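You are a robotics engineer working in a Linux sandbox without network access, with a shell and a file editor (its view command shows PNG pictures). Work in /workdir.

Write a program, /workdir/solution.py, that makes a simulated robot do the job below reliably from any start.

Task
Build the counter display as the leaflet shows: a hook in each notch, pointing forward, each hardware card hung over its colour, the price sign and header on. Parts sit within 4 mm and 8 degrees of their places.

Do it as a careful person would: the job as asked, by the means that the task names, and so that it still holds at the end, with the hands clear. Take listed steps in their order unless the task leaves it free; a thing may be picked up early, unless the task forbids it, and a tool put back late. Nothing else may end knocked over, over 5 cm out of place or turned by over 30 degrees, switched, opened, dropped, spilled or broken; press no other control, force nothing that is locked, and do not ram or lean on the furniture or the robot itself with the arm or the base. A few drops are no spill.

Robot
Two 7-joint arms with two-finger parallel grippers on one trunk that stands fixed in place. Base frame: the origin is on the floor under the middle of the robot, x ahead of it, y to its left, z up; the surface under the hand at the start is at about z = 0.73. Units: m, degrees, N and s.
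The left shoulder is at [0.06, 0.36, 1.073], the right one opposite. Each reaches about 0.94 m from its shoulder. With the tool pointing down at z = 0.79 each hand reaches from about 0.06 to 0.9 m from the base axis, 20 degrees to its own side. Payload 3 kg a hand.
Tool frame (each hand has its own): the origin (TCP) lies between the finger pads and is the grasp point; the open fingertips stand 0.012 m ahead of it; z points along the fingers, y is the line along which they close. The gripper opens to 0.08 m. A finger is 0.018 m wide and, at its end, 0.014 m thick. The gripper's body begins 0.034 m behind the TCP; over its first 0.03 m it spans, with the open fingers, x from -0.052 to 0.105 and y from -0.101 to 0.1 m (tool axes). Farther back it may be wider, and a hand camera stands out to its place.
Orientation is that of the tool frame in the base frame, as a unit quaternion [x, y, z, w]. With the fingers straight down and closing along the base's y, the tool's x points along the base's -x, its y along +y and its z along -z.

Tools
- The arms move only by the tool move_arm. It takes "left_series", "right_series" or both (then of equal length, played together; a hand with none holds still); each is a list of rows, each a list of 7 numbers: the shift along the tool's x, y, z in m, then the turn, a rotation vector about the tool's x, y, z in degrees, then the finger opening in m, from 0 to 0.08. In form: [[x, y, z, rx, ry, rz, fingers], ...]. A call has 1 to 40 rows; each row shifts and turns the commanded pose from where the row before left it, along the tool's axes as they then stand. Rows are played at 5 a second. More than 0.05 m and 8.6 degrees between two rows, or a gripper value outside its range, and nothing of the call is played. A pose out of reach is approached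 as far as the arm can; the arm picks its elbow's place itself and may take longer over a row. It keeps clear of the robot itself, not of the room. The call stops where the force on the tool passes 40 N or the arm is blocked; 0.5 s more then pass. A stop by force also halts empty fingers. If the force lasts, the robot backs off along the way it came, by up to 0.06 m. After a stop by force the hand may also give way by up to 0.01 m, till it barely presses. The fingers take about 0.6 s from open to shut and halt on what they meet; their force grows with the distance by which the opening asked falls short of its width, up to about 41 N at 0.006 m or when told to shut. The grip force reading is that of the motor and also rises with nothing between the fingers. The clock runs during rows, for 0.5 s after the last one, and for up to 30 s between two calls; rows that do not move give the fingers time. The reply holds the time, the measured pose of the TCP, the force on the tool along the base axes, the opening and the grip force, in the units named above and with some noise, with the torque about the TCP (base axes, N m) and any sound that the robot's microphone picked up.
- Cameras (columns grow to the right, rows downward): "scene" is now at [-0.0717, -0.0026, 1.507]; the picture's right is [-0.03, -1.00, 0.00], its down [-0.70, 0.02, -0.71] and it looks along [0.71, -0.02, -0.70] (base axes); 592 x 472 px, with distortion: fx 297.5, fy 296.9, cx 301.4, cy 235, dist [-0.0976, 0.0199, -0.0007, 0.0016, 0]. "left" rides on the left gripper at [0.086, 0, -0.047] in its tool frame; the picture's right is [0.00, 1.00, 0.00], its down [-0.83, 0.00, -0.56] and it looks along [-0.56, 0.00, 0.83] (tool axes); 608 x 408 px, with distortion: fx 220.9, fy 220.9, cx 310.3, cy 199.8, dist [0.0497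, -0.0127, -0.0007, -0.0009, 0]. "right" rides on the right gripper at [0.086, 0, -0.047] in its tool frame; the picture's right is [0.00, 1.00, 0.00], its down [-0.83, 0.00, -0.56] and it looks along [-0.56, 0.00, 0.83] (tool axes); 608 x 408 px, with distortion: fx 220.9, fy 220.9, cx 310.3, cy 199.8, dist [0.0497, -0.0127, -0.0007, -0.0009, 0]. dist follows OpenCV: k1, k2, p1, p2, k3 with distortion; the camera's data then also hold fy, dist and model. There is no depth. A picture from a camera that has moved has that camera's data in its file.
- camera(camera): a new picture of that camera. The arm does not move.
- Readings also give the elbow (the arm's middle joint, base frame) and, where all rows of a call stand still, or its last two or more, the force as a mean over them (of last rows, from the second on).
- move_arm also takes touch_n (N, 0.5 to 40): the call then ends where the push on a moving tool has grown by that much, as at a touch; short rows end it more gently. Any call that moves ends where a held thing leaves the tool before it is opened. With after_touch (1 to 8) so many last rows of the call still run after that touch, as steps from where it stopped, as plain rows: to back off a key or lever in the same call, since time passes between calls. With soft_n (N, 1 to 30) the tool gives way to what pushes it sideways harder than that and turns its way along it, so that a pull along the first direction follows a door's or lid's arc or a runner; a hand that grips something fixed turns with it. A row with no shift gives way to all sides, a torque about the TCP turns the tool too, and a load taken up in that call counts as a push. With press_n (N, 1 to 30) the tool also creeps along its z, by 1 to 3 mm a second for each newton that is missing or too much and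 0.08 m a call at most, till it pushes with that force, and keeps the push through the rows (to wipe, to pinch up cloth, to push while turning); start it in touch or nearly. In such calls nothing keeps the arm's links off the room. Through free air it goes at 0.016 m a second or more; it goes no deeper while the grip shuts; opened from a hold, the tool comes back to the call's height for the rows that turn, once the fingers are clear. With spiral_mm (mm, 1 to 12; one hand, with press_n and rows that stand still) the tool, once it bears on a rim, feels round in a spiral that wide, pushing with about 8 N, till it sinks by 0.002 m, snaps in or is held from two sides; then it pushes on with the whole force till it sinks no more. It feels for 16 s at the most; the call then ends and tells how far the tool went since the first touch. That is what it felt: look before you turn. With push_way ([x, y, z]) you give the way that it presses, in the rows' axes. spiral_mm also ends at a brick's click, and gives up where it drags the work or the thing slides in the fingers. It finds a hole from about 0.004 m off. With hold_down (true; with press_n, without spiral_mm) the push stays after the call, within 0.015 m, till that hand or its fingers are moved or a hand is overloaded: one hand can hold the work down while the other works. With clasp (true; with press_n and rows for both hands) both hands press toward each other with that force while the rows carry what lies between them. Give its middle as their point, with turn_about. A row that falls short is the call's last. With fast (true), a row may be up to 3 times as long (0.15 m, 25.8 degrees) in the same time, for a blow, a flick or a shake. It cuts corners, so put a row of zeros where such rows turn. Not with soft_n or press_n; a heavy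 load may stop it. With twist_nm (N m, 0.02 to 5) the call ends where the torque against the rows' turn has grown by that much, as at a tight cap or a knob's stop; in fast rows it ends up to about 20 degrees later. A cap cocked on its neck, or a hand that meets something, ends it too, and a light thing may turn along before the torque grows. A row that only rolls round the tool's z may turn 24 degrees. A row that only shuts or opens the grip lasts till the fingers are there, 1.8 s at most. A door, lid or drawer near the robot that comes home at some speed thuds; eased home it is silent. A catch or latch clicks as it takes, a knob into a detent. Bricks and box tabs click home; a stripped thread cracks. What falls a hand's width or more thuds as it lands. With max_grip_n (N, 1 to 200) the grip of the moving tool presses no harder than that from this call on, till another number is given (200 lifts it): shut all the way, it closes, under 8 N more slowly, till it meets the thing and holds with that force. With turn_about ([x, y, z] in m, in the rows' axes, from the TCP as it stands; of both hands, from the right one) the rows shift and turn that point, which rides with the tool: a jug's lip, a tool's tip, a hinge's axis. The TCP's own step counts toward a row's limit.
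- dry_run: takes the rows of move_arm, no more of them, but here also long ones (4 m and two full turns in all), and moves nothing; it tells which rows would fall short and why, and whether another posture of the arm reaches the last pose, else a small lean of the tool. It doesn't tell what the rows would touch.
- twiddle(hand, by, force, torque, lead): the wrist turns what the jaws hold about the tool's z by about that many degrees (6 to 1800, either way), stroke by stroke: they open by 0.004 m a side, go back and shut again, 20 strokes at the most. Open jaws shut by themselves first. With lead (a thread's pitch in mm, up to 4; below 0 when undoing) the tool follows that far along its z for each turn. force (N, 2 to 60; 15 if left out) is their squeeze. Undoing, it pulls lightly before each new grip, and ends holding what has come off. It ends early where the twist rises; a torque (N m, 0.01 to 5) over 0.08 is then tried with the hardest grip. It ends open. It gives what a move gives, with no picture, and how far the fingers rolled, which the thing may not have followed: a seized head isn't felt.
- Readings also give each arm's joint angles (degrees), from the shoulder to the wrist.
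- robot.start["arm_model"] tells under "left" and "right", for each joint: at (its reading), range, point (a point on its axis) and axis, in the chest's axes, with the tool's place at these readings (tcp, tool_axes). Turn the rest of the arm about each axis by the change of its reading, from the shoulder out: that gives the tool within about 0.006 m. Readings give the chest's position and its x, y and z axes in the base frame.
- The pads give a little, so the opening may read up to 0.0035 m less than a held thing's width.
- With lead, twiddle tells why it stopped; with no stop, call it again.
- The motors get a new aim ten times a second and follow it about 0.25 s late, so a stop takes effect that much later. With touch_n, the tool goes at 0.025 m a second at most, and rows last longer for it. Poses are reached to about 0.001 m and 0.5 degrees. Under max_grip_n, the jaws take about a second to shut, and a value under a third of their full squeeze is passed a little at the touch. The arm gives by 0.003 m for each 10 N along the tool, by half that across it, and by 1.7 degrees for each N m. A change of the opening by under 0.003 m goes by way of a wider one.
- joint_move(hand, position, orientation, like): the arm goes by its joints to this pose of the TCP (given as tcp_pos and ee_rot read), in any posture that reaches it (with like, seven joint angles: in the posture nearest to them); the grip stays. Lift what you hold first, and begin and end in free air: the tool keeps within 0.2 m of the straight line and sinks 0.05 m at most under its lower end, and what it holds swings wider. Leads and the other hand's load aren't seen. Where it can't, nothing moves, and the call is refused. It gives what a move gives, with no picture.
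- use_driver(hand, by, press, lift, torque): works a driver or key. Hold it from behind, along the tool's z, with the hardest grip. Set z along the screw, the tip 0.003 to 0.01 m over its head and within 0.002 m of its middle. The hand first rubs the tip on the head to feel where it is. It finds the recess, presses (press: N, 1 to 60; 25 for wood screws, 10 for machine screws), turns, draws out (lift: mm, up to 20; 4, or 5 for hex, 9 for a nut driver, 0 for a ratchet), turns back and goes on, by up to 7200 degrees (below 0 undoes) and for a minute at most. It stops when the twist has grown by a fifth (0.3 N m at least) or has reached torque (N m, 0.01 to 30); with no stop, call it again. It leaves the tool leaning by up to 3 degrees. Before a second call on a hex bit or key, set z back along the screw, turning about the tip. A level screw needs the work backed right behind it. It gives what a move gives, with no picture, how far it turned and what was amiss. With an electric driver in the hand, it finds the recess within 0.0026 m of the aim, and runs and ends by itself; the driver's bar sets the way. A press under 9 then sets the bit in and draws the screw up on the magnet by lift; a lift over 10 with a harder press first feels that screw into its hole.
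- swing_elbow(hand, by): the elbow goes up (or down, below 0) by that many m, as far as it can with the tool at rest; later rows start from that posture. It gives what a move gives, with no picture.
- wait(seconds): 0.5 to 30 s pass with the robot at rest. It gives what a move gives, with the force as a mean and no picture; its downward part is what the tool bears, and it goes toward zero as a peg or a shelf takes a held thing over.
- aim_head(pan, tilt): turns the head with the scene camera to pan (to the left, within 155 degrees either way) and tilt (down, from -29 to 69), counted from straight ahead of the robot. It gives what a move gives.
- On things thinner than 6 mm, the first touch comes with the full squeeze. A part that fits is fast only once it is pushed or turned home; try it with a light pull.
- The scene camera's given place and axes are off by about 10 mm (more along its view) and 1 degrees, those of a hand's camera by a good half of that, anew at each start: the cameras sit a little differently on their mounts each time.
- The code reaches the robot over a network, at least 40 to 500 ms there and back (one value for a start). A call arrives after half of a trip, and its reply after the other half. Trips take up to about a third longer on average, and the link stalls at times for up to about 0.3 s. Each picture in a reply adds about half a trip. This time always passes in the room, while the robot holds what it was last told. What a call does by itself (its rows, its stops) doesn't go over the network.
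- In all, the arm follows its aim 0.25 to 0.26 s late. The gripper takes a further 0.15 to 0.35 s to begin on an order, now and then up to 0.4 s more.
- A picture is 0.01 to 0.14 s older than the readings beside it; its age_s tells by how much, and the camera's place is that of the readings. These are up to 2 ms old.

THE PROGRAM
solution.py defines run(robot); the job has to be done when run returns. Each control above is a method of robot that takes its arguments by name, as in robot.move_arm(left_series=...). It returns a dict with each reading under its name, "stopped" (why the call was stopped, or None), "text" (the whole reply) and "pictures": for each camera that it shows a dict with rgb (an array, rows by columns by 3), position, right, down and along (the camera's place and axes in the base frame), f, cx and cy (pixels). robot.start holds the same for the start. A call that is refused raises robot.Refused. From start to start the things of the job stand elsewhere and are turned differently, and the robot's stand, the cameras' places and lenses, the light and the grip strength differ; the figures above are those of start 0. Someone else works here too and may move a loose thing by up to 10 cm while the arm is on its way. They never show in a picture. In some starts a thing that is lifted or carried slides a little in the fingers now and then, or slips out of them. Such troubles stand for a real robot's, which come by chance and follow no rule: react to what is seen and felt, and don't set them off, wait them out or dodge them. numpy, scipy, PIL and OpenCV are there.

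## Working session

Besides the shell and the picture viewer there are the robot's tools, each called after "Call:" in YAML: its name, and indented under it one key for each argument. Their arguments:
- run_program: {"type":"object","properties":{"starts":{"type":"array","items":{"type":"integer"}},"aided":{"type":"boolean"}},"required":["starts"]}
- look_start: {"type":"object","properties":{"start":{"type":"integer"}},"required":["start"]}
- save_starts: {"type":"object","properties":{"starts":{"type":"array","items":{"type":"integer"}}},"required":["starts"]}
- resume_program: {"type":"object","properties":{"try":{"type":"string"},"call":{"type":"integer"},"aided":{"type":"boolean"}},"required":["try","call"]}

Start 0 reads:
t: 0.0
left_tcp_pos: [0.5013, 0.2729, 1.0397]
left_ee_rot: [0.0, 1.0, 0.0, 0.0]
left_ft_force: [-0.3, 0.0, -0.8]
left_ft_torque: [0.03, -0.01, 0.01]
left_grip_width: 0.0801
left_grasp_force: 0.1
left_joint angles: [5.3, -14.7, 5.7, 139.6, 1.8, 55.0, 9.8]
left_elbow: [0.059, 0.3511, 1.4032]
right_tcp_pos: [0.6077, -0.2183, 1.0524]
right_ee_rot: [0.0, 1.0, 0.0, 0.0]
right_ft_force: [-0.1, 0.1, 0.0]
right_ft_torque: [0.01, 0.01, -0.01]
right_grip_width: 0.08
right_grasp_force: 0.0
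right_joint angles: [9.8, 4.1, 4.7, 116.3, -0.4, 59.7, 14.8]
right_elbow: [0.1613, -0.3356, 1.3854]
chest position: [-0.0001, -0.0001, 1.073]
chest axes: [[1.0, 0.0, 0.0], [0.0, 1.0, 0.0], [0.0, 0.0, 1.0]]
head pan, tilt: [-1.7, 44.6]
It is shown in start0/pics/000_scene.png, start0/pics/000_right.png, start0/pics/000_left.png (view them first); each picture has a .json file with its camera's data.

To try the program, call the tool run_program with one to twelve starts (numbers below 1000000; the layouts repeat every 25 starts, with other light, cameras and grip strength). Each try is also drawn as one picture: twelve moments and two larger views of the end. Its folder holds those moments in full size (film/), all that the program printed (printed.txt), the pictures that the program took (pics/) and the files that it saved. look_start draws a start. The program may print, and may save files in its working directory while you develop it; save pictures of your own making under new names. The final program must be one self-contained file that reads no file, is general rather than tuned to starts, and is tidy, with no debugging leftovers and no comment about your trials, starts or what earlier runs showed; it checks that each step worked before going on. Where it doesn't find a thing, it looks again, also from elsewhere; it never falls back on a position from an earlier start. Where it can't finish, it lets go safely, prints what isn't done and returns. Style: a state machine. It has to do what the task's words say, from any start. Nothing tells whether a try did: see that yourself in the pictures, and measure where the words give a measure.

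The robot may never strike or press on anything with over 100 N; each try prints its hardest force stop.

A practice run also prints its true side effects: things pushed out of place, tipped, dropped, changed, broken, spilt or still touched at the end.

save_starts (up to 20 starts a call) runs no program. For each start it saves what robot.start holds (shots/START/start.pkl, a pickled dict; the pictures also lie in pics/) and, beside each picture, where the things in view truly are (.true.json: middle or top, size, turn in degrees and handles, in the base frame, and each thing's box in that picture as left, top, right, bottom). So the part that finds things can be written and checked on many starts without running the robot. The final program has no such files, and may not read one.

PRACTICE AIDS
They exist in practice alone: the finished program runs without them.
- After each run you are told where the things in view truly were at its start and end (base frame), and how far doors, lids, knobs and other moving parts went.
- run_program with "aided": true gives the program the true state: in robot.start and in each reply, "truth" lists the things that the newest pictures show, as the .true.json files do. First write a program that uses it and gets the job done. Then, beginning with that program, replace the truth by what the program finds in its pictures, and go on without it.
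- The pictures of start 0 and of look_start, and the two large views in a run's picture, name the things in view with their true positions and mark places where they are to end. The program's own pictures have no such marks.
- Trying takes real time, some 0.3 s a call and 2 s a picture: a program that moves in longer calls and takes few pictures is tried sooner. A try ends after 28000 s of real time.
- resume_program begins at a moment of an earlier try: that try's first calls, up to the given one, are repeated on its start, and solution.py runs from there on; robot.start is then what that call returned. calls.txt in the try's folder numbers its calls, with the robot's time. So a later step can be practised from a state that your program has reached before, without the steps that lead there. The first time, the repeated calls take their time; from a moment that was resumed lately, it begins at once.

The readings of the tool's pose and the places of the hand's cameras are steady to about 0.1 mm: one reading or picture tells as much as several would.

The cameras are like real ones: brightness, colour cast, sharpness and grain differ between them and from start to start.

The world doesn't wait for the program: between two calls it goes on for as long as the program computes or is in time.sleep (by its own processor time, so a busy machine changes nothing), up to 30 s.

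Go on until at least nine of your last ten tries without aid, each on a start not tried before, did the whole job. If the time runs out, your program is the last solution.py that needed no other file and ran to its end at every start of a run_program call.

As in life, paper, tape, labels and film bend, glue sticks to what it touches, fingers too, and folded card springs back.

```bash
cd /workdir; ls -laR . | head -50; cat start0/pics/*.json; nproc; free -g; python3 -c "import cv2, scipy, numpy; print(cv2.__version__, scipy.__version__, numpy.__version__)"; python3 --version
```

```text
.:
total 16
drwxr-xr-x  4 agent agent 4096 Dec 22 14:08 .
drwxr-xr-x 22 root  root  4096 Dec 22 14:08 ..
drwxr-xr-x  2 agent agent 4096 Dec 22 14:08 pics
drwxr-xr-x  3 agent agent 4096 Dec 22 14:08 start0

./pics:
total 8
drwxr-xr-x 2 agent agent 4096 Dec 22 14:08 .
drwxr-xr-x 4 agent agent 4096 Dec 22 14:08 ..

./start0:
total 12
drwxr-xr-x 3 agent agent 4096 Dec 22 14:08 .
drwxr-xr-x 4 agent agent 4096 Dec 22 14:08 ..
drwxr-xr-x 2 agent agent 4096 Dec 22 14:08 pics

./start0/pics:
total 1020
drwxr-xr-x 2 agent agent   4096 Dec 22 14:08 .
drwxr-xr-x 3 agent agent   4096 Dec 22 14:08 ..
-rw-r--r-- 1 agent agent    274 Jan  1  1970 000_left.json
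-rw-r--r-- 1 agent agent 338701 Jan  1  1970 000_left.png
-rw-r--r-- 1 agent agent    275 Jan  1  1970 000_right.json
-rw-r--r-- 1 agent agent 319776 Jan  1  1970 000_right.png
-rw-r--r-- 1 agent agent    279 Jan  1  1970 000_scene.json
-rw-r--r-- 1 agent agent 356556 Jan  1  1970 000_scene.png
{"position": [0.4155, 0.273, 1.0879], "right": [-0.0002, 1.0, 0.0001], "down": [0.8272, 0.0001, 0.5619], "along": [0.5619, 0.0003, -0.8272], "f": 220.9, "cx": 310.3, "cy": 199.8, "fy": 220.9, "dist": [0.0497, -0.0127, -0.0007, -0.0009, 0], "model": "radial", "age_s": 0.021}{"position": [0.5213, -0.2179, 1.1012], "right": [-0.0, 1.0, -0.0001], "down": [0.8269, 0.0001, 0.5623], "along": [0.5623, -0.0001, -0.8269], "f": 220.9, "cx": 310.3, "cy": 199.8, "fy": 220.9, "dist": [0.0497, -0.0127, -0.0007, -0.0009, 0], "model": "radial", "age_s": 0.047}{"position": [-0.0717, -0.0026, 1.507], "right": [-0.0289, -0.9996, 0.0], "down": [-0.7022, 0.0203, -0.7117], "along": [0.7114, -0.0206, -0.7025], "f": 297.5, "cx": 301.4, "cy": 235.0, "fy": 296.9, "dist": [-0.0976, 0.0199, -0.0007, 0.0016, 0], "model": "radial", "age_s": 0.026}2
               total        used        free      shared  buff/cache   available
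Mem:               3           0           3           0           0           3
Swap:              0           0           0
4.12.0 1.16.1 2.3.5
Python 3.13.15
```

View /workdir/start0/pics/000_scene.png

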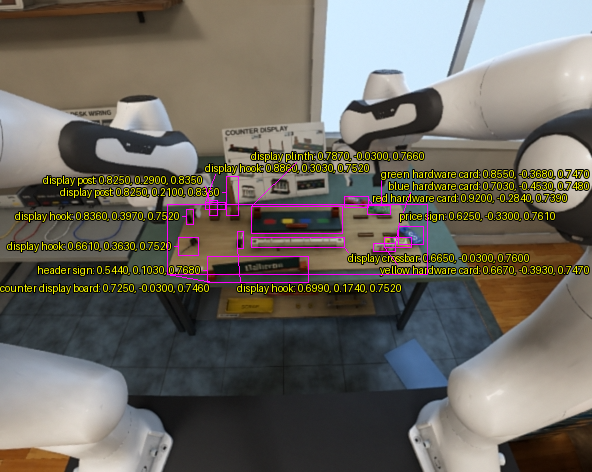

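View /workdir/start0/pics/000_right.png

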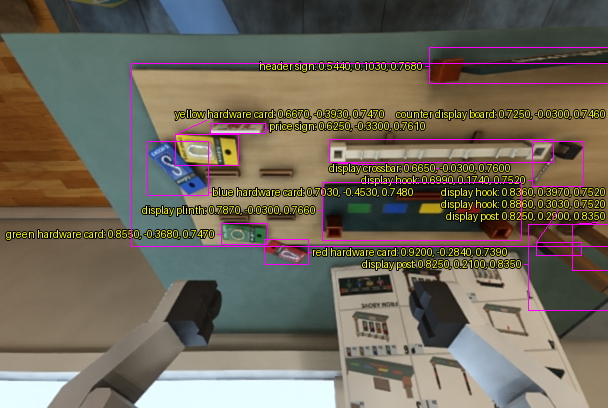

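View /workdir/start0/pics/000_left.png

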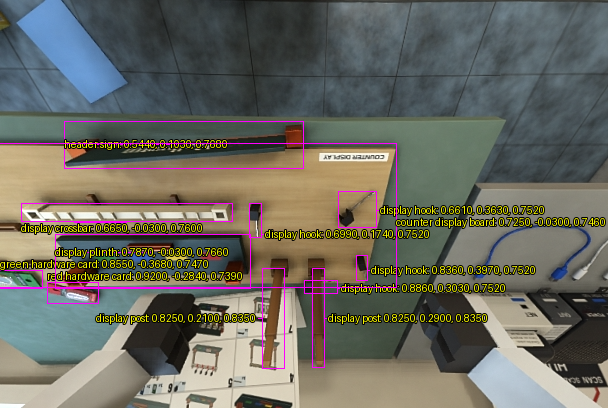

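Call:
save_starts:
  starts: [0,1,2,3,4,5,6,7,8,9,10,11]

```text
shots/0: start.pkl, pics/000_scene.true.json, pics/000_right.true.json, pics/000_left.true.json
shots/1: start.pkl, pics/000_scene.true.json, pics/000_right.true.json, pics/000_left.true.json
shots/2: start.pkl, pics/000_scene.true.json, pics/000_right.true.json, pics/000_left.true.json
shots/3: start.pkl, pics/000_scene.true.json, pics/000_right.true.json, pics/000_left.true.json
shots/4: start.pkl, pics/000_scene.true.json, pics/000_right.true.json, pics/000_left.true.json
shots/5: start.pkl, pics/000_scene.true.json, pics/000_right.true.json, pics/000_left.true.json
shots/6: start.pkl, pics/000_scene.true.json, pics/000_right.true.json, pics/000_left.true.json
shots/7: start.pkl, pics/000_scene.true.json, pics/000_right.true.json, pics/000_left.true.json
shots/8: start.pkl, pics/000_scene.true.json, pics/000_right.true.json, pics/000_left.true.json
shots/9: start.pkl, pics/000_scene.true.json, pics/000_right.true.json, pics/000_left.true.json
shots/10: start.pkl, pics/000_scene.true.json, pics/000_right.true.json, pics/000_left.true.json
shots/11: start.pkl, pics/000_scene.true.json, pics/000_right.true.json, pics/000_left.true.json
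```

Call:
look_start:
  start: 1

```text
t: 0.0
left_tcp_pos: [0.545, 0.1757, 0.9885]
left_ee_rot: [0.0, 1.0, 0.0, 0.0]
left_ft_force: [0.7, 0.4, -0.5]
left_ft_torque: [-0.01, -0.02, 0.0]
left_grip_width: 0.0799
left_grasp_force: 0.1
left_joint angles: [15.0, 1.0, 5.8, 130.4, -0.1, 48.6, 20.9]
left_elbow: [0.1441, 0.3281, 1.3882]
right_tcp_pos: [0.6149, -0.2865, 1.0004]
right_ee_rot: [0.0, 1.0, 0.0, 0.0]
right_ft_force: [0.6, 1.2, 0.8]
right_ft_torque: [0.05, 0.03, 0.0]
right_grip_width: 0.08
right_grasp_force: 0.1
right_joint angles: [5.5, 6.5, 2.0, 121.3, -0.3, 52.2, 7.7]
right_elbow: [0.1767, -0.3463, 1.3761]
chest position: [-0.0, -0.0, 1.0729]
chest axes: [[1.0, 0.0, 0.0], [0.0, 1.0, 0.0], [0.0, 0.0, 1.0]]
head pan, tilt: [-1.9, 41.4]
pictures: runs/002_start1/pics/000_scene.png, runs/002_start1/pics/000_right.png, runs/002_start1/pics/000_left.png
```

```bash
cd /workdir; ls -R shots/0 runs; python3 -c "
import json
d=json.load(open('shots/0/pics/000_scene.true.json'))
print(type(d))
for x in (d if isinstance(d,list) else d.items()): print(x)
"; python3 -c "
import pickle
d=pickle.load(open('shots/0/start.pkl','rb'))
for k,v in d.items():
    if k=='pictures':
        for c,p in v.items(): print(c,{a:(b if a!='rgb' else b.shape) for a,b in p.items()})
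    else: print(k,v)
"
```

```text
runs:
002_start1

runs/002_start1:
pics

runs/002_start1/pics:
000_left.json
000_left.png
000_right.json
000_right.png
000_scene.json
000_scene.png

shots/0:
pics
start.pkl

shots/0/pics:
000_left.json
000_left.png
000_left.true.json
000_right.json
000_right.png
000_right.true.json
000_scene.json
000_scene.png
000_scene.true.json
<class 'dict'>
('time_s', 0.0)
('things', [{'name': 'display post', 'centre': [0.825, 0.21, 0.835], 'size': [0.018, 0.018, 0.191], 'yaw': -90.0, 'tilt': 0, 'foot_top_z': [0.74, 0.931], 'box': [226, 176, 238, 215]}, {'name': 'display post', 'centre': [0.825, 0.29, 0.835], 'size': [0.018, 0.018, 0.191], 'yaw': -90.0, 'tilt': 0, 'foot_top_z': [0.74, 0.931], 'box': [209, 200, 217, 215]}, {'name': 'display crossbar', 'centre': [0.665, -0.03, 0.76], 'size': [0.324, 0.024, 0.024], 'yaw': -90.0, 'tilt': 0, 'foot_top_z': [0.748, 0.772], 'box': [251, 237, 344, 247]}, {'name': 'display hook', 'centre': [0.699, 0.174, 0.752], 'size': [0.016, 0.08, 0.025], 'yaw': 86.0, 'tilt': 0, 'foot_top_z': [0.739, 0.764], 'box': [237, 231, 243, 248]}, {'name': 'display hook', 'centre': [0.886, 0.303, 0.752], 'size': [0.016, 0.08, 0.025], 'yaw': -176.0, 'tilt': 0, 'foot_top_z': [0.739, 0.764], 'box': [205, 202, 225, 209]}, {'name': 'display hook', 'centre': [0.661, 0.363, 0.752], 'size': [0.016, 0.08, 0.025], 'yaw': -132.0, 'tilt': 0, 'foot_top_z': [0.739, 0.764], 'box': [178, 237, 198, 255]}, {'name': 'display hook', 'centre': [0.836, 0.397, 0.752], 'size': [0.016, 0.08, 0.025], 'yaw': 108.0, 'tilt': 0, 'foot_top_z': [0.739, 0.764], 'box': [186, 209, 193, 224]}, {'name': 'red hardware card', 'centre': [0.92, -0.284, 0.739], 'size': [0.046, 0.014, 0.092], 'yaw': -32.0, 'tilt': 88, 'foot_top_z': [0.729, 0.75], 'box': [344, 196, 368, 207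]}, {'name': 'yellow hardware card', 'centre': [0.667, -0.393, 0.747], 'size': [0.046, 0.014, 0.092], 'yaw': 175.0, 'tilt': 90, 'foot_top_z': [0.74, 0.754], 'box': [384, 237, 411, 247]}, {'name': 'blue hardware card', 'centre': [0.703, -0.453, 0.748], 'size': [0.046, 0.014, 0.092], 'yaw': 117.0, 'tilt': 88, 'foot_top_z': [0.738, 0.759], 'box': [398, 226, 423, 244]}, {'name': 'green hardware card', 'centre': [0.855, -0.368, 0.747], 'size': [0.046, 0.014, 0.092], 'yaw': 171.0, 'tilt': 90, 'foot_top_z': [0.74, 0.754], 'box': [367, 205, 390, 214]}, {'name': 'price sign', 'centre': [0.625, -0.33, 0.761], 'size': [0.07, 0.004, 0.042], 'yaw': -90.0, 'tilt': 0, 'foot_top_z': [0.74, 0.782], 'box': [373, 243, 395, 251]}, {'name': 'header sign', 'centre': [0.544, 0.103, 0.768], 'size': [0.324, 0.024, 0.066], 'yaw': -86.0, 'tilt': 2, 'foot_top_z': [0.73, 0.807], 'box': [207, 256, 308, 282]}, {'name': 'counter display board', 'centre': [0.725, -0.03, 0.746], 'size': [0.88, 0.34, 0.032], 'yaw': -90.0, 'tilt': 0, 'foot_top_z': [0.73, 0.762], 'box': [167, 204, 427, 274]}, {'name': 'display plinth', 'centre': [0.787, -0.03, 0.766], 'size': [0.34, 0.11, 0.052], 'yaw': -90.0, 'tilt': 0, 'foot_top_z': [0.74, 0.792], 'box': [251, 206, 342, 233]}])
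stopped None
text t: 0.0
left_tcp_pos: [0.5013, 0.2729, 1.0397]
left_ee_rot: [0.0, 1.0, 0.0, 0.0]
left_ft_force: [-0.3, 0.0, -0.8]
left_ft_torque: [0.03, -0.01, 0.01]
left_grip_width: 0.0801
left_grasp_force: 0.1
left_joint angles: [5.3, -14.7, 5.7, 139.6, 1.8, 55.0, 9.8]
left_elbow: [0.059, 0.3511, 1.4032]
right_tcp_pos: [0.6077, -0.2183, 1.0524]
right_ee_rot: [0.0, 1.0, 0.0, 0.0]
right_ft_force: [-0.1, 0.1, 0.0]
right_ft_torque: [0.01, 0.01, -0.01]
right_grip_width: 0.08
right_grasp_force: 0.0
right_joint angles: [9.8, 4.1, 4.7, 116.3, -0.4, 59.7, 14.8]
right_elbow: [0.1613, -0.3356, 1.3854]
chest position: [-0.0001, -0.0001, 1.073]
chest axes: [[1.0, 0.0, 0.0], [0.0, 1.0, 0.0], [0.0, 0.0, 1.0]]
head pan, tilt: [-1.7, 44.6]
t 0.0
left_tcp_pos [0.5013, 0.2729, 1.0397]
left_ee_rot [0.0, 1.0, 0.0, 0.0]
left_ft_force [-0.3, 0.0, -0.8]
left_ft_torque [0.03, -0.01, 0.01]
left_grip_width 0.0801
left_grasp_force 0.1
left_joint angles [5.3, -14.7, 5.7, 139.6, 1.8, 55.0, 9.8]
left_elbow [0.059, 0.3511, 1.4032]
right_tcp_pos [0.6077, -0.2183, 1.0524]
right_ee_rot [0.0, 1.0, 0.0, 0.0]
right_ft_force [-0.1, 0.1, 0.0]
right_ft_torque [0.01, 0.01, -0.01]
right_grip_width 0.08
right_grasp_force 0.0
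right_joint angles [9.8, 4.1, 4.7, 116.3, -0.4, 59.7, 14.8]
right_elbow [0.1613, -0.3356, 1.3854]
chest position [-0.0001, -0.0001, 1.073]
chest axes [[1.0, 0.0, 0.0], [0.0, 1.0, 0.0], [0.0, 0.0, 1.0]]
head pan, tilt [-1.7, 44.6]
scene {'position': array([-0.0717, -0.0026,  1.507 ]), 'right': array([-0.0289, -0.9996,  0.    ]), 'down': array([-0.7022,  0.0203, -0.7117]), 'along': array([ 0.7114, -0.0206, -0.7025]), 'f': 297.5, 'cx': 301.4, 'cy': 235.0, 'fy': 296.9, 'dist': array([-0.0976,  0.0199, -0.0007,  0.0016,  0.    ]), 'model': 'radial', 'age_s': 0.026, 'rgb': (472, 592, 3)}
right {'position': array([ 0.5213, -0.2179,  1.1012]), 'right': array([-0.e+00,  1.e+00, -1.e-04]), 'down': array([8.269e-01, 1.000e-04, 5.623e-01]), 'along': array([ 5.623e-01, -1.000e-04, -8.269e-01]), 'f': 220.9, 'cx': 310.3, 'cy': 199.8, 'fy': 220.9, 'dist': array([ 0.0497, -0.0127, -0.0007, -0.0009,  0.    ]), 'model': 'radial', 'age_s': 0.047, 'rgb': (408, 608, 3)}
left {'position': array([0.4155, 0.273 , 1.0879]), 'right': array([-2.e-04,  1.e+00,  1.e-04]), 'down': array([8.272e-01, 1.000e-04, 5.619e-01]), 'along': array([ 5.619e-01,  3.000e-04, -8.272e-01]), 'f': 220.9, 'cx': 310.3, 'cy': 199.8, 'fy': 220.9, 'dist': array([ 0.0497, -0.0127, -0.0007, -0.0009,  0.    ]), 'model': 'radial', 'age_s': 0.021, 'rgb': (408, 608, 3)}
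arm_model {'left': {'at': [5.28, -14.7, 5.72, 139.65, 1.77, 55.0, 9.8], 'range': [[-164.0, 164.0], [-99.0, 99.0], [-164.0, 164.0], [6.0, 174.0], [-164.0, 164.0], [-33.0, 179.0], [-209.0, 119.0]], 'point': [[0.06, 0.36, 0.0], [0.06, 0.36, 0.0], [-0.0199, 0.3674, 0.3057], [0.0584, 0.3519, 0.3265], [0.4146, 0.2878, 0.1738], [0.4146, 0.2878, 0.1738], [0.5013, 0.2728, 0.0668]], 'axis': [[0.0, 0.0, -1.0], [0.0921, 0.9958, 0.0], [0.2527, -0.0234, -0.9673], [0.1875, 0.9819, 0.0253], [-0.8072, 0.1394, 0.5736], [0.1702, 0.9854, 0.0], [0.0, 0.0, 1.0]], 'slides': [False, False, False, False, False, False, False], 'tcp': [0.5013, 0.2728, -0.0332], 'tool_axes': [[-1.0, 0.0, 0.0], [0.0, 1.0, 0.0], [0.0, 0.0, -1.0]]}, 'right': {'at': [9.84, 4.09, 4.74, 116.26, -0.39, 59.66, 14.77], 'range': [[-164.0, 164.0], [-99.0, 99.0], [-164.0, 164.0], [6.0, 174.0], [-164.0, 164.0], [-33.0, 179.0], [-209.0, 119.0]], 'point': [[0.06, -0.36, 0.0], [0.06, -0.36, 0.0], [0.0822, -0.3561, 0.3152], [0.1618, -0.3354, 0.3093], [0.5227, -0.2408, 0.1866], [0.5227, -0.2408, 0.1866], [0.6078, -0.2184, 0.0796]], 'axis': [[0.0, 0.0, 1.0], [-0.171, 0.9853, 0.0], [0.0703, 0.0122, 0.9975], [-0.2517, 0.9678, 0.0059], [0.8345, 0.2201, -0.5051], [-0.255, 0.9669, 0.0], [0.0, 0.0, -1.0]], 'slides': [False, False, False, False, False, False, False], 'tcp': [0.6078, -0.2184, -0.0204], 'tool_axes': [[-1.0, 0.0, 0.0], [0.0, 1.0, 0.0], [0.0, 0.0, -1.0]]}}
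```

```bash
cd /workdir; mkdir -p v; cat > up.py <<'E'
import sys,cv2
# up.py in out x0 y0 x1 y1 scale [rot180]
a=sys.argv
im=cv2.imread(a[1])
x0,y0,x1,y1=map(int,a[3:7]); s=float(a[7])
c=im[y0:y1,x0:x1]
c=cv2.resize(c,None,fx=s,fy=s,interpolation=cv2.INTER_CUBIC)
if len(a)>8: c=c[::-1,::-1]
cv2.imwrite(a[2],c)
E
python3 up.py shots/0/pics/000_scene.png v/a.png 140 100 470 330 4
python3 up.py shots/0/pics/000_right.png v/b.png 0 0 608 408 2.4 r
python3 up.py shots/0/pics/000_left.png v/c.png 0 0 608 408 2.4 r
```

```text
(no output)
```

View /workdir/v/a.png

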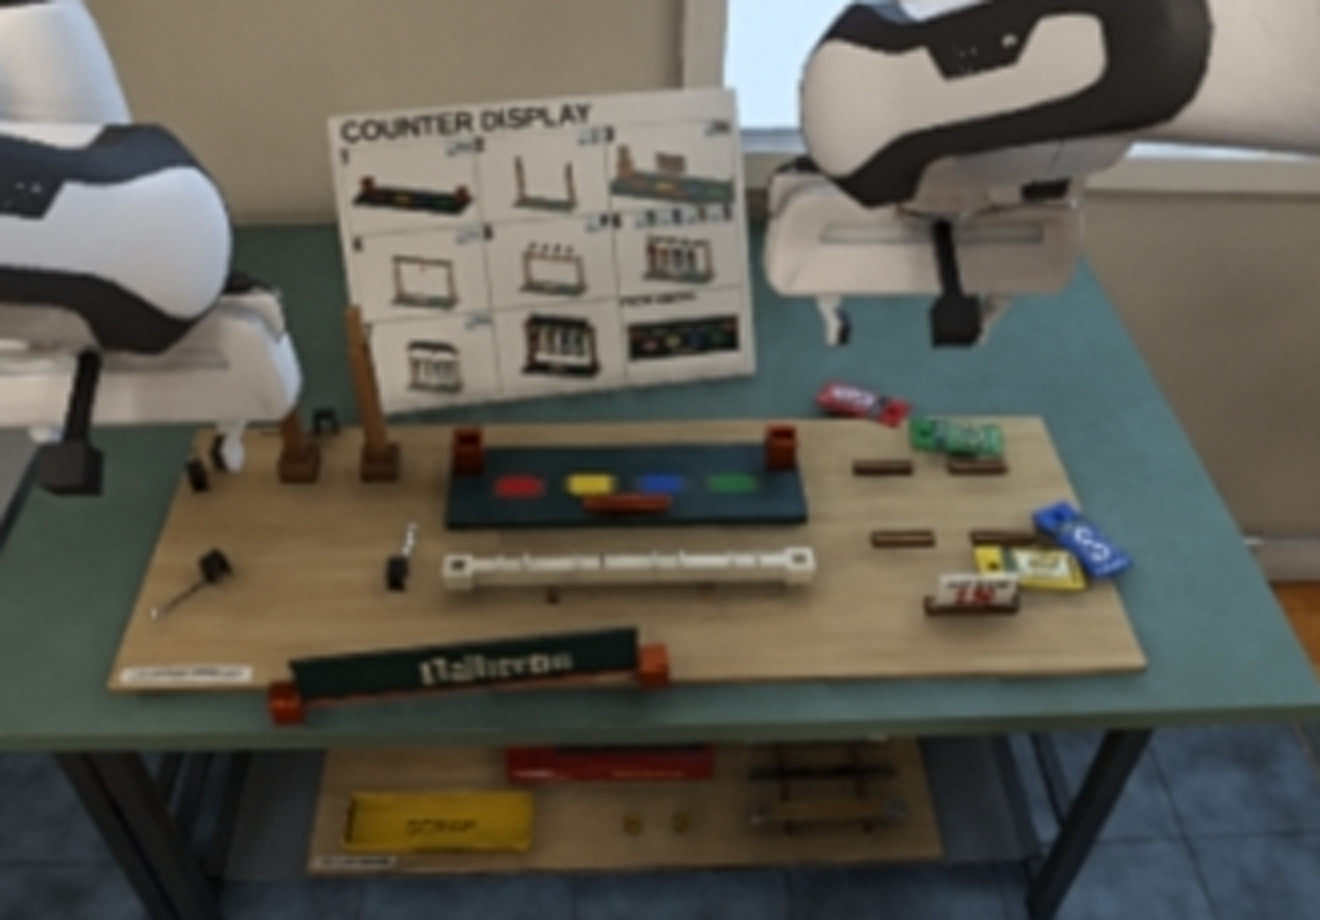

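View /workdir/v/b.png

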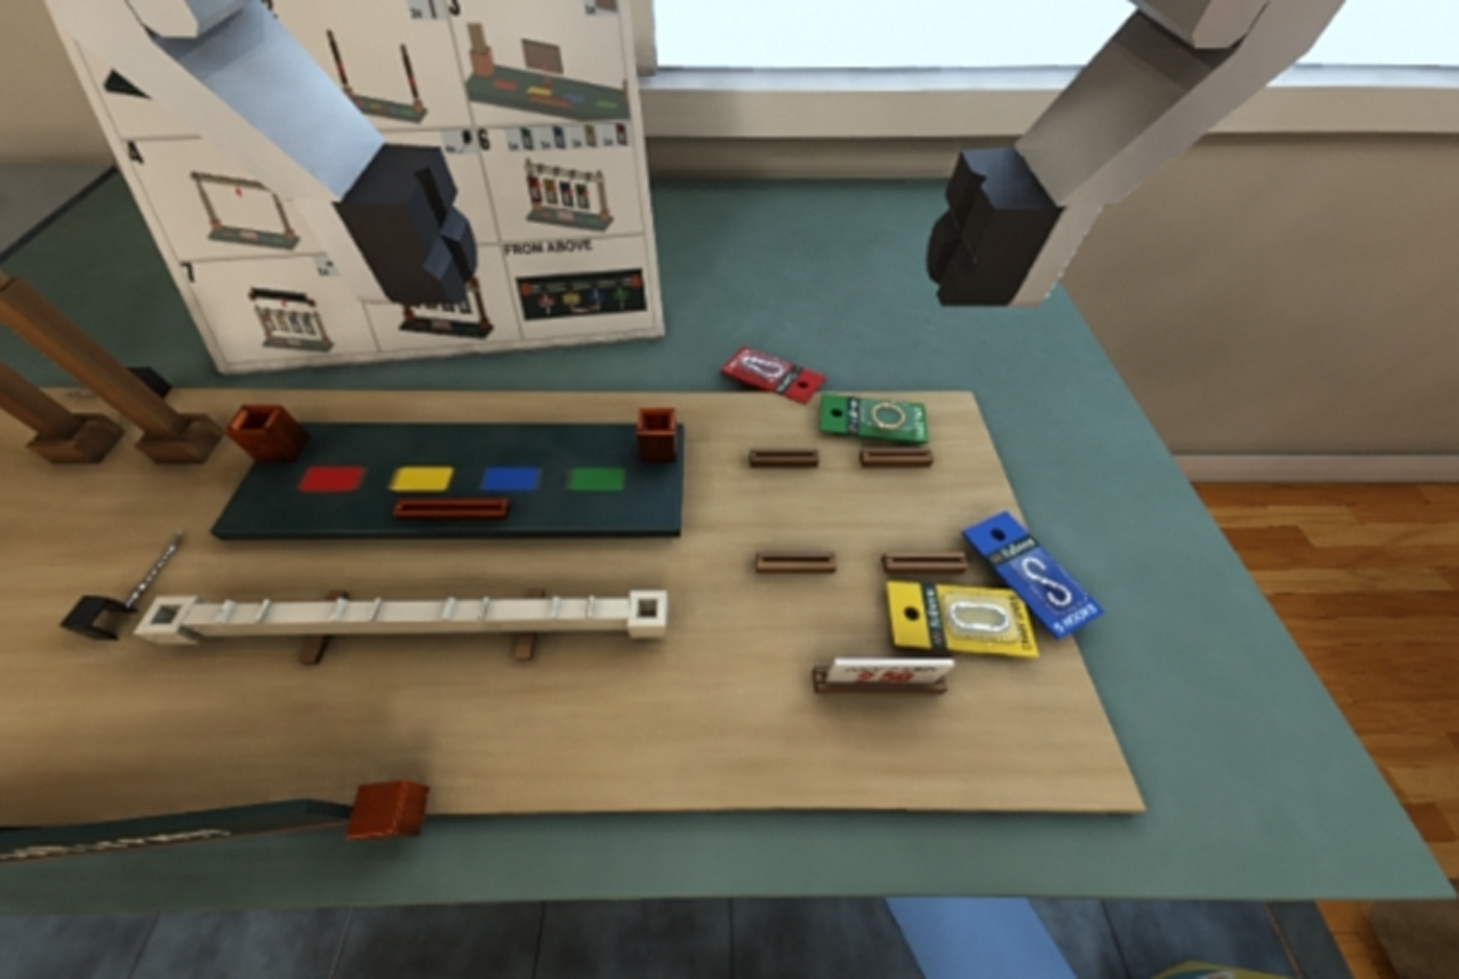

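View /workdir/v/c.png

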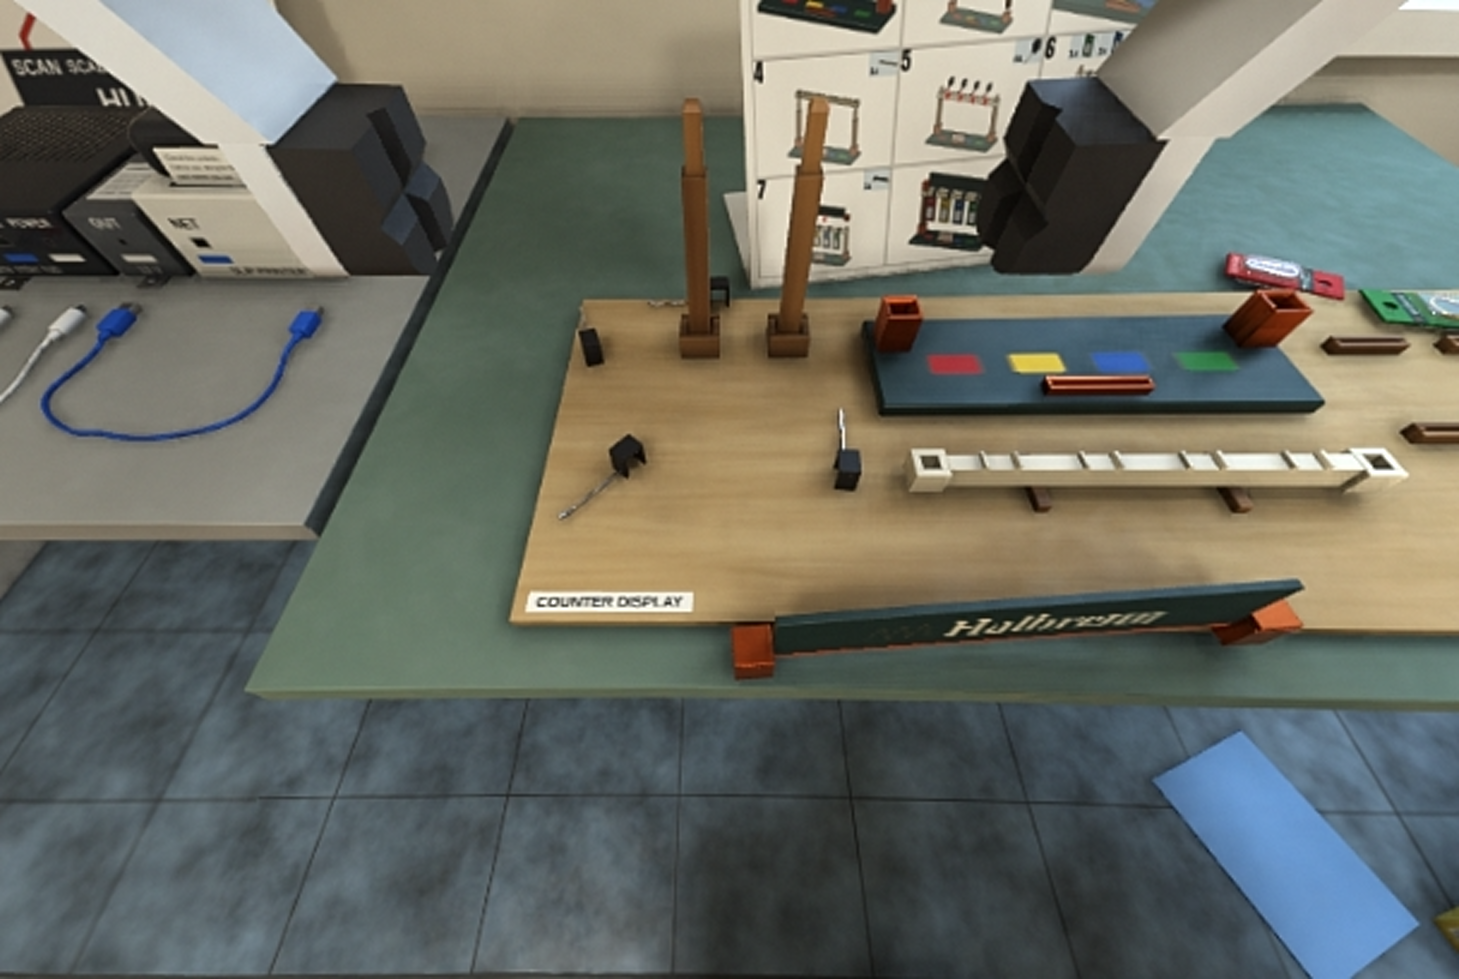

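```bash
cd /workdir; cat > tr.py <<'E'
import json,sys,glob
def truth(s):
    out={}
    L=[]
    for c in ['scene','left','right']:
        for t in json.load(open(f'shots/{s}/pics/000_{c}.true.json'))['things']:
            k=(t['name'],tuple(t['centre']))
            if k not in out: out[k]=t
    return list(out.values())
if __name__=='__main__':
    for s in map(int,sys.argv[1:]):
        print('---',s)
        for t in sorted(truth(s),key=lambda t:t['name']):
            print(t['name'][:22].ljust(22),t['centre'],t['size'],t['yaw'],t['tilt'],t['foot_top_z'],{k:v for k,v in t.items() if k not in ('name','centre','size','yaw','tilt','foot_top_z','box')} or '')
E
python3 tr.py 1 2 3 4 5
python3 - <<'E'
import cv2,numpy as np
ims=[cv2.resize(cv2.imread(f'shots/{s}/pics/000_scene.png')[100:330,120:480],None,fx=1.8,fy=1.8,interpolation=cv2.INTER_CUBIC) for s in range(12)]
cv2.imwrite('v/a.png',np.vstack([np.hstack(ims[i:i+3]) for i in range(0,12,3)]))
E
```

```text
--- 1
blue hardware card     [0.853, -0.411, 0.747] [0.046, 0.014, 0.092] -20.0 90 [0.74, 0.754] 
counter display board  [0.725, -0.13, 0.746] [0.88, 0.34, 0.032] -90.0 0 [0.73, 0.762] 
display crossbar       [0.665, -0.13, 0.76] [0.324, 0.024, 0.024] -90.0 0 [0.748, 0.772] 
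display hook           [0.8, 0.275, 0.752] [0.016, 0.08, 0.025] -58.0 0 [0.739, 0.764] 
display hook           [0.72, 0.153, 0.752] [0.016, 0.08, 0.025] -105.0 0 [0.739, 0.764] 
display hook           [0.666, 0.401, 0.742] [0.016, 0.08, 0.025] -137.0 0 [0.729, 0.754] 
display hook           [0.581, 0.172, 0.752] [0.016, 0.08, 0.025] 176.0 0 [0.739, 0.764] 
display plinth         [0.787, -0.13, 0.766] [0.34, 0.11, 0.052] -90.0 0 [0.74, 0.792] 
display post           [0.825, 0.11, 0.835] [0.018, 0.018, 0.191] -90.0 0 [0.74, 0.931] 
display post           [0.825, 0.19, 0.835] [0.018, 0.018, 0.191] -90.0 0 [0.74, 0.931] 
green hardware card    [0.594, -0.497, 0.747] [0.046, 0.014, 0.092] 90.0 90 [0.74, 0.754] 
header sign            [0.575, -0.251, 0.773] [0.324, 0.024, 0.066] 87.0 0 [0.74, 0.806] 
price sign             [0.625, -0.43, 0.761] [0.07, 0.004, 0.042] -90.0 0 [0.74, 0.782] 
red hardware card      [0.665, -0.352, 0.747] [0.046, 0.014, 0.092] -11.0 90 [0.74, 0.754] 
yellow hardware card   [0.912, -0.348, 0.742] [0.046, 0.014, 0.092] -157.0 90 [0.728, 0.757] 
--- 2
blue hardware card     [0.57, -0.456, 0.747] [0.046, 0.014, 0.092] -8.0 90 [0.74, 0.754] 
counter display board  [0.725, -0.13, 0.746] [0.88, 0.34, 0.032] -90.0 0 [0.73, 0.762] 
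display crossbar       [0.689, -0.23, 0.759] [0.324, 0.024, 0.024] 89.0 2 [0.74, 0.778] 
display hook           [0.752, 0.163, 0.752] [0.016, 0.08, 0.025] -147.0 0 [0.739, 0.764] 
display hook           [0.592, 0.164, 0.752] [0.016, 0.08, 0.025] 30.0 0 [0.739, 0.764] 
display hook           [0.884, 0.246, 0.76] [0.016, 0.08, 0.025] -66.0 30 [0.73, 0.791] 
display hook           [0.62, 0.273, 0.752] [0.016, 0.08, 0.025] -96.0 0 [0.739, 0.764] 
display plinth         [0.787, -0.13, 0.766] [0.34, 0.11, 0.052] -90.0 0 [0.74, 0.792] 
display post           [0.825, 0.11, 0.835] [0.018, 0.018, 0.191] -90.0 0 [0.74, 0.931] 
display post           [0.825, 0.19, 0.835] [0.018, 0.018, 0.191] -90.0 0 [0.74, 0.931] 
green hardware card    [0.728, -0.448, 0.75] [0.046, 0.014, 0.092] -75.0 84 [0.739, 0.762] 
header sign            [0.6, -0.13, 0.773] [0.324, 0.024, 0.066] -90.0 0 [0.74, 0.806] 
price sign             [0.625, -0.43, 0.761] [0.07, 0.004, 0.042] -90.0 0 [0.74, 0.782] 
red hardware card      [0.846, -0.149, 0.762] [0.046, 0.014, 0.092] -73.0 67 [0.735, 0.789] 
yellow hardware card   [0.665, -0.548, 0.747] [0.046, 0.014, 0.092] 170.0 90 [0.74, 0.754] 
--- 3
blue hardware card     [0.665, -0.33, 0.747] [0.046, 0.014, 0.092] -177.0 90 [0.74, 0.754] 
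counter display board  [0.725, -0.03, 0.746] [0.88, 0.34, 0.032] -90.0 0 [0.73, 0.762] 
display crossbar       [0.665, -0.03, 0.76] [0.324, 0.024, 0.024] -90.0 0 [0.748, 0.772] 
display hook           [0.766, 0.297, 0.752] [0.016, 0.08, 0.025] -172.0 0 [0.739, 0.764] 
display hook           [0.665, 0.479, 0.742] [0.016, 0.08, 0.025] -83.0 0 [0.729, 0.754] 
display hook           [0.887, 0.476, 0.742] [0.016, 0.08, 0.025] 80.0 0 [0.729, 0.754] 
display hook           [0.515, 0.172, 0.738] [0.016, 0.08, 0.025] -39.0 90 [0.73, 0.746] 
display plinth         [0.787, -0.03, 0.766] [0.34, 0.11, 0.052] -90.0 0 [0.74, 0.792] 
display post           [0.825, 0.21, 0.835] [0.018, 0.018, 0.191] -90.0 0 [0.74, 0.931] 
display post           [0.825, 0.29, 0.835] [0.018, 0.018, 0.191] -90.0 0 [0.74, 0.931] 
green hardware card    [0.892, -0.424, 0.747] [0.046, 0.014, 0.092] 155.0 90 [0.74, 0.754] 
header sign            [0.6, -0.03, 0.773] [0.324, 0.024, 0.066] -90.0 0 [0.74, 0.806] 
price sign             [0.625, -0.33, 0.761] [0.07, 0.004, 0.042] -90.0 0 [0.74, 0.782] 
red hardware card      [0.55, -0.371, 0.746] [0.046, 0.014, 0.092] 118.0 78 [0.727, 0.765] 
yellow hardware card   [0.867, -0.276, 0.747] [0.046, 0.014, 0.092] 21.0 90 [0.74, 0.754] 
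--- 4
blue hardware card     [0.81, -0.48, 0.744] [0.046, 0.014, 0.092] 40.0 102 [0.724, 0.764] 
counter display board  [0.725, -0.03, 0.746] [0.88, 0.34, 0.032] -90.0 0 [0.73, 0.762] 
display crossbar       [0.669, -0.141, 0.758] [0.324, 0.024, 0.024] -88.0 2 [0.74, 0.777] 
display hook           [0.728, 0.237, 0.752] [0.016, 0.08, 0.025] 28.0 0 [0.739, 0.764] 
display hook           [0.561, 0.203, 0.752] [0.016, 0.08, 0.025] -25.0 0 [0.739, 0.764] 
display hook           [0.934, 0.297, 0.742] [0.016, 0.08, 0.025] 139.0 0 [0.729, 0.754] 
display hook           [0.735, 0.174, 0.752] [0.016, 0.08, 0.025] 86.0 0 [0.739, 0.764] 
display plinth         [0.787, -0.03, 0.766] [0.34, 0.11, 0.052] -90.0 0 [0.74, 0.792] 
display post           [0.825, 0.21, 0.835] [0.018, 0.018, 0.191] -90.0 0 [0.74, 0.931] 
display post           [0.825, 0.29, 0.835] [0.018, 0.018, 0.191] -90.0 0 [0.74, 0.931] 
green hardware card    [0.542, -0.327, 0.744] [0.046, 0.014, 0.092] 80.0 76 [0.725, 0.763] 
header sign            [0.599, -0.062, 0.773] [0.324, 0.024, 0.066] 89.0 0 [0.74, 0.806] 
price sign             [0.625, -0.33, 0.761] [0.07, 0.004, 0.042] -90.0 0 [0.74, 0.782] 
red hardware card      [0.859, -0.247, 0.747] [0.046, 0.014, 0.092] 35.0 90 [0.74, 0.754] 
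yellow hardware card   [0.79, -0.33, 0.75] [0.046, 0.014, 0.092] 30.0 87 [0.739, 0.762] 
--- 5
blue hardware card     [0.709, -0.189, 0.747] [0.046, 0.014, 0.092] 0.0 90 [0.74, 0.754] 
counter display board  [0.725, -0.03, 0.746] [0.88, 0.34, 0.032] -90.0 0 [0.73, 0.762] 
display crossbar       [0.665, -0.03, 0.76] [0.324, 0.024, 0.024] -90.0 0 [0.748, 0.772] 
display hook           [0.529, 0.207, 0.738] [0.016, 0.08, 0.025] -113.0 90 [0.73, 0.746] 
display hook           [0.63, 0.349, 0.752] [0.016, 0.08, 0.025] -99.0 0 [0.739, 0.764] 
display hook           [0.793, 0.405, 0.752] [0.016, 0.08, 0.025] 84.0 0 [0.739, 0.764] 
display hook           [0.887, 0.283, 0.76] [0.016, 0.08, 0.025] -36.0 30 [0.73, 0.791] 
display plinth         [0.787, -0.03, 0.766] [0.34, 0.11, 0.052] -90.0 0 [0.74, 0.792] 
display post           [0.825, 0.21, 0.835] [0.018, 0.018, 0.191] -90.0 0 [0.74, 0.931] 
display post           [0.825, 0.29, 0.835] [0.018, 0.018, 0.191] -90.0 0 [0.74, 0.931] 
green hardware card    [0.909, -0.372, 0.743] [0.046, 0.014, 0.092] -14.0 90 [0.727, 0.758] 
header sign            [0.626, 0.088, 0.773] [0.324, 0.024, 0.066] -91.0 0 [0.74, 0.806] 
price sign             [0.625, -0.33, 0.761] [0.07, 0.004, 0.042] -90.0 0 [0.74, 0.782] 
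red hardware card      [0.823, -0.222, 0.772] [0.046, 0.014, 0.092] -10.0 47 [0.736, 0.808] 
yellow hardware card   [0.541, -0.244, 0.743] [0.046, 0.014, 0.092] 13.0 90 [0.727, 0.758] 
```

View /workdir/v/a.png

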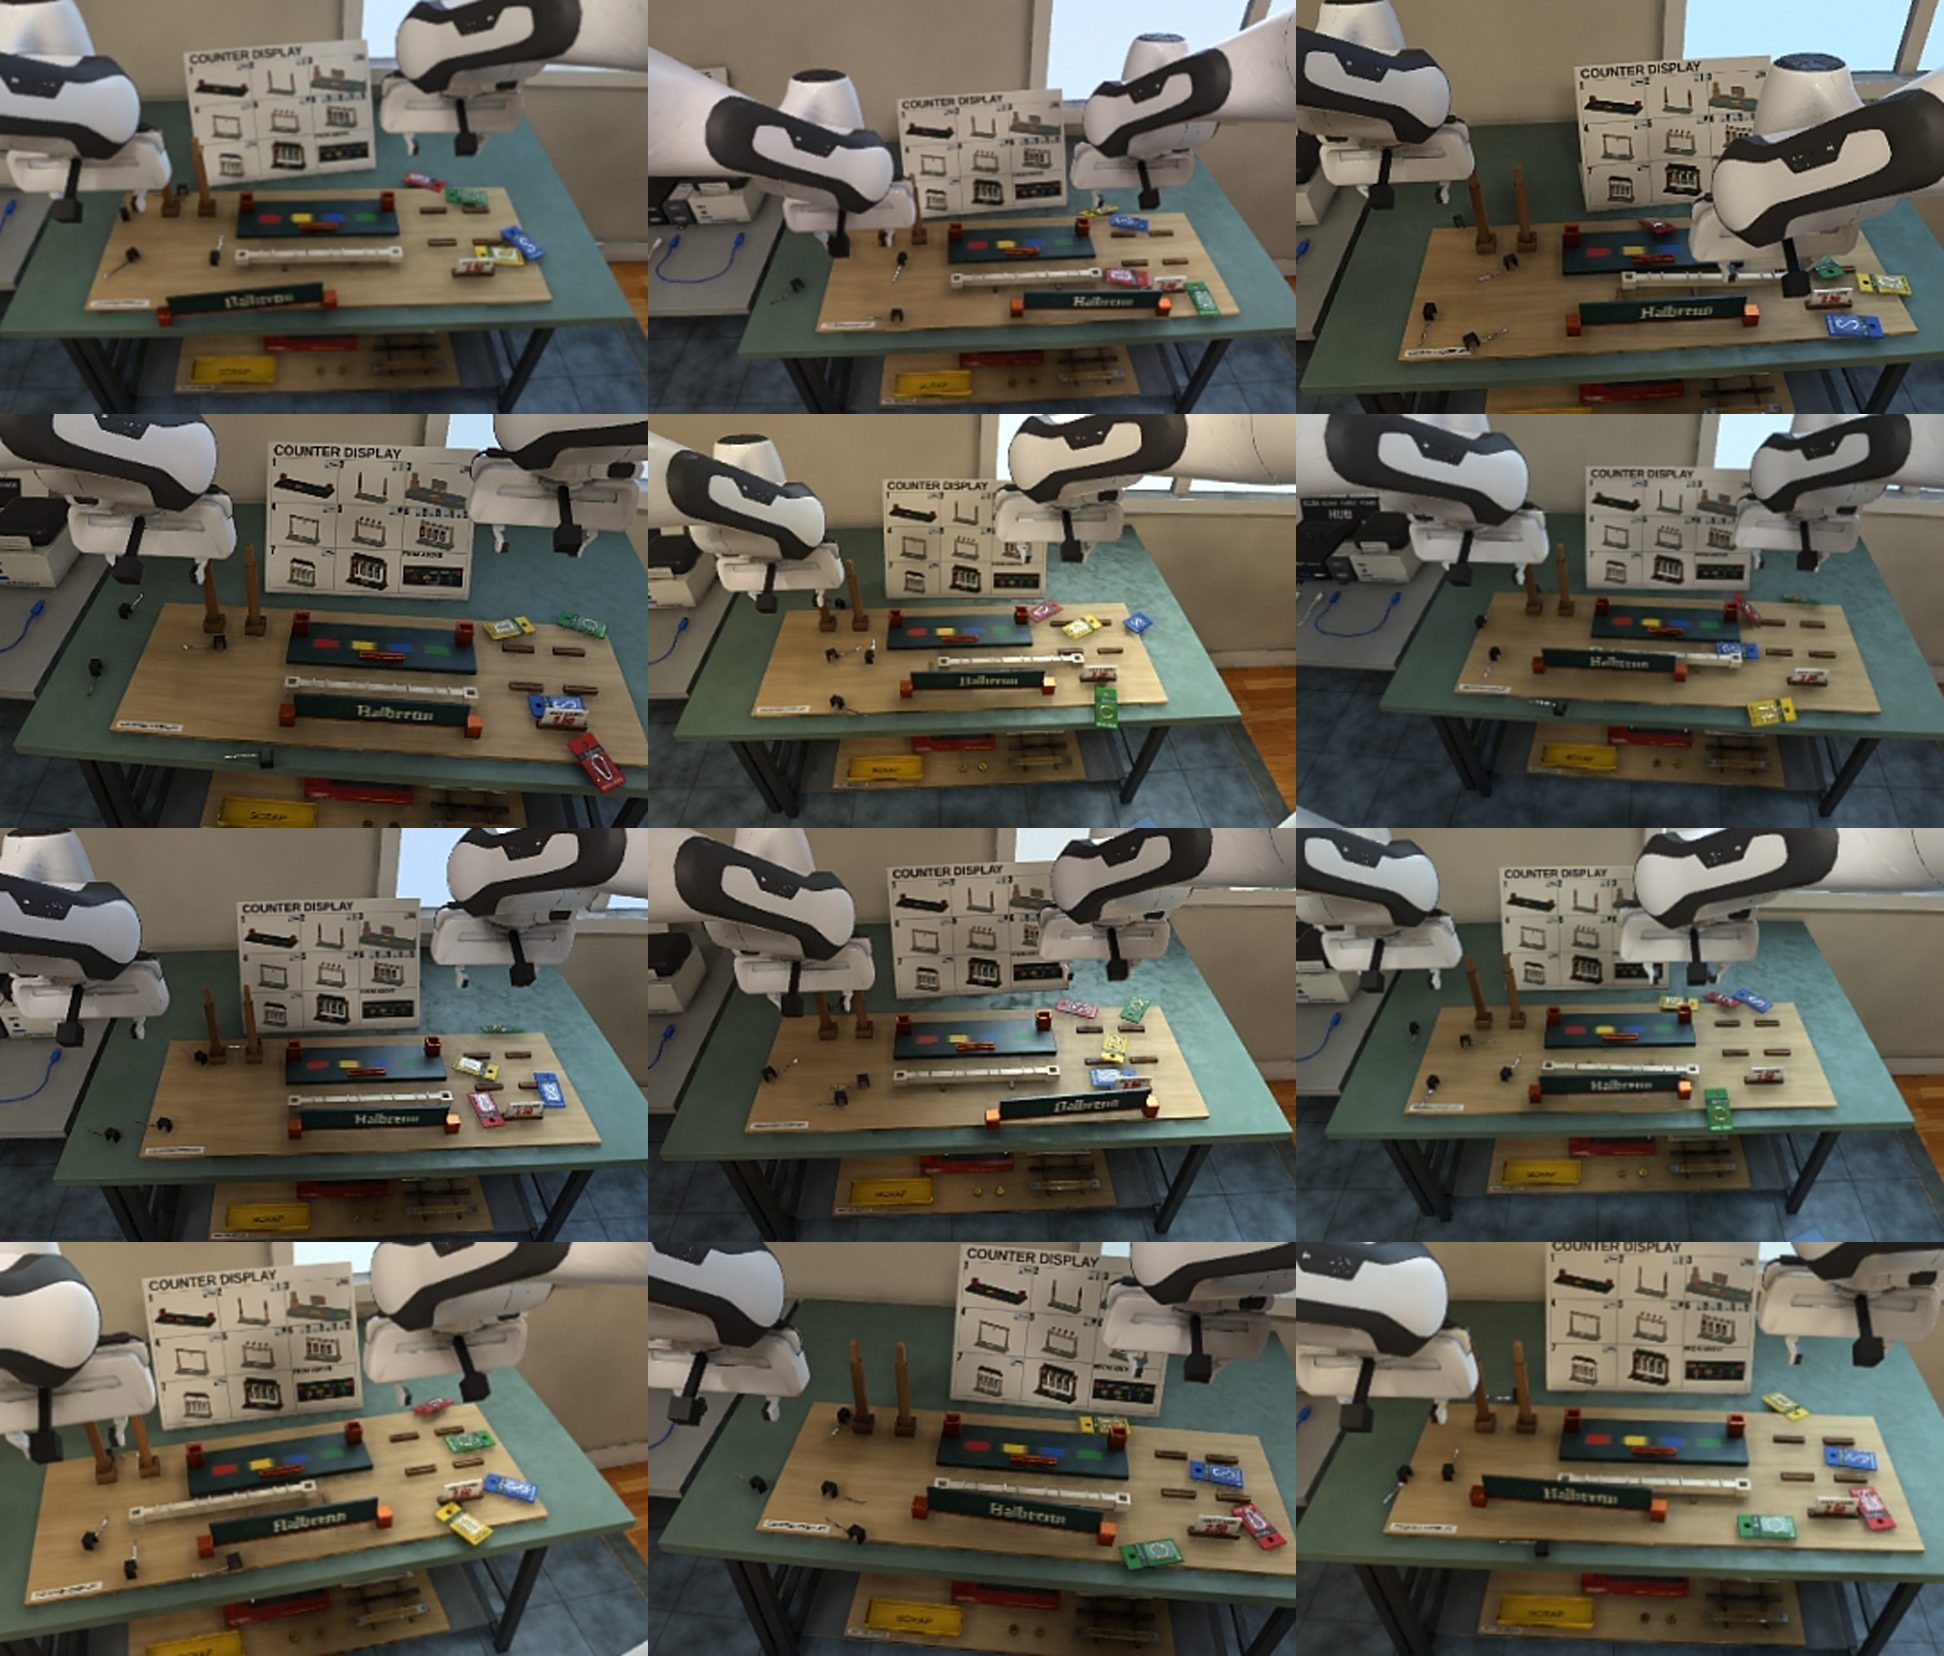

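Call:
save_starts:
  starts: [12,13,14,15,16,17,18,19,20,21,22,23,24,25,26,27]

```text
shots/12: start.pkl, pics/000_scene.true.json, pics/000_right.true.json, pics/000_left.true.json
shots/13: start.pkl, pics/000_scene.true.json, pics/000_right.true.json, pics/000_left.true.json
shots/14: start.pkl, pics/000_scene.true.json, pics/000_right.true.json, pics/000_left.true.json
shots/15: start.pkl, pics/000_scene.true.json, pics/000_right.true.json, pics/000_left.true.json
shots/16: start.pkl, pics/000_scene.true.json, pics/000_right.true.json, pics/000_left.true.json
shots/17: start.pkl, pics/000_scene.true.json, pics/000_right.true.json, pics/000_left.true.json
shots/18: start.pkl, pics/000_scene.true.json, pics/000_right.true.json, pics/000_left.true.json
shots/19: start.pkl, pics/000_scene.true.json, pics/000_right.true.json, pics/000_left.true.json
shots/20: start.pkl, pics/000_scene.true.json, pics/000_right.true.json, pics/000_left.true.json
shots/21: start.pkl, pics/000_scene.true.json, pics/000_right.true.json, pics/000_left.true.json
shots/22: start.pkl, pics/000_scene.true.json, pics/000_right.true.json, pics/000_left.true.json
shots/23: start.pkl, pics/000_scene.true.json, pics/000_right.true.json, pics/000_left.true.json
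shots/24: start.pkl, pics/000_scene.true.json, pics/000_right.true.json, pics/000_left.true.json
shots/25: start.pkl, pics/000_scene.true.json, pics/000_right.true.json, pics/000_left.true.json
shots/26: start.pkl, pics/000_scene.true.json, pics/000_right.true.json, pics/000_left.true.json
shots/27: start.pkl, pics/000_scene.true.json, pics/000_right.true.json, pics/000_left.true.json
```

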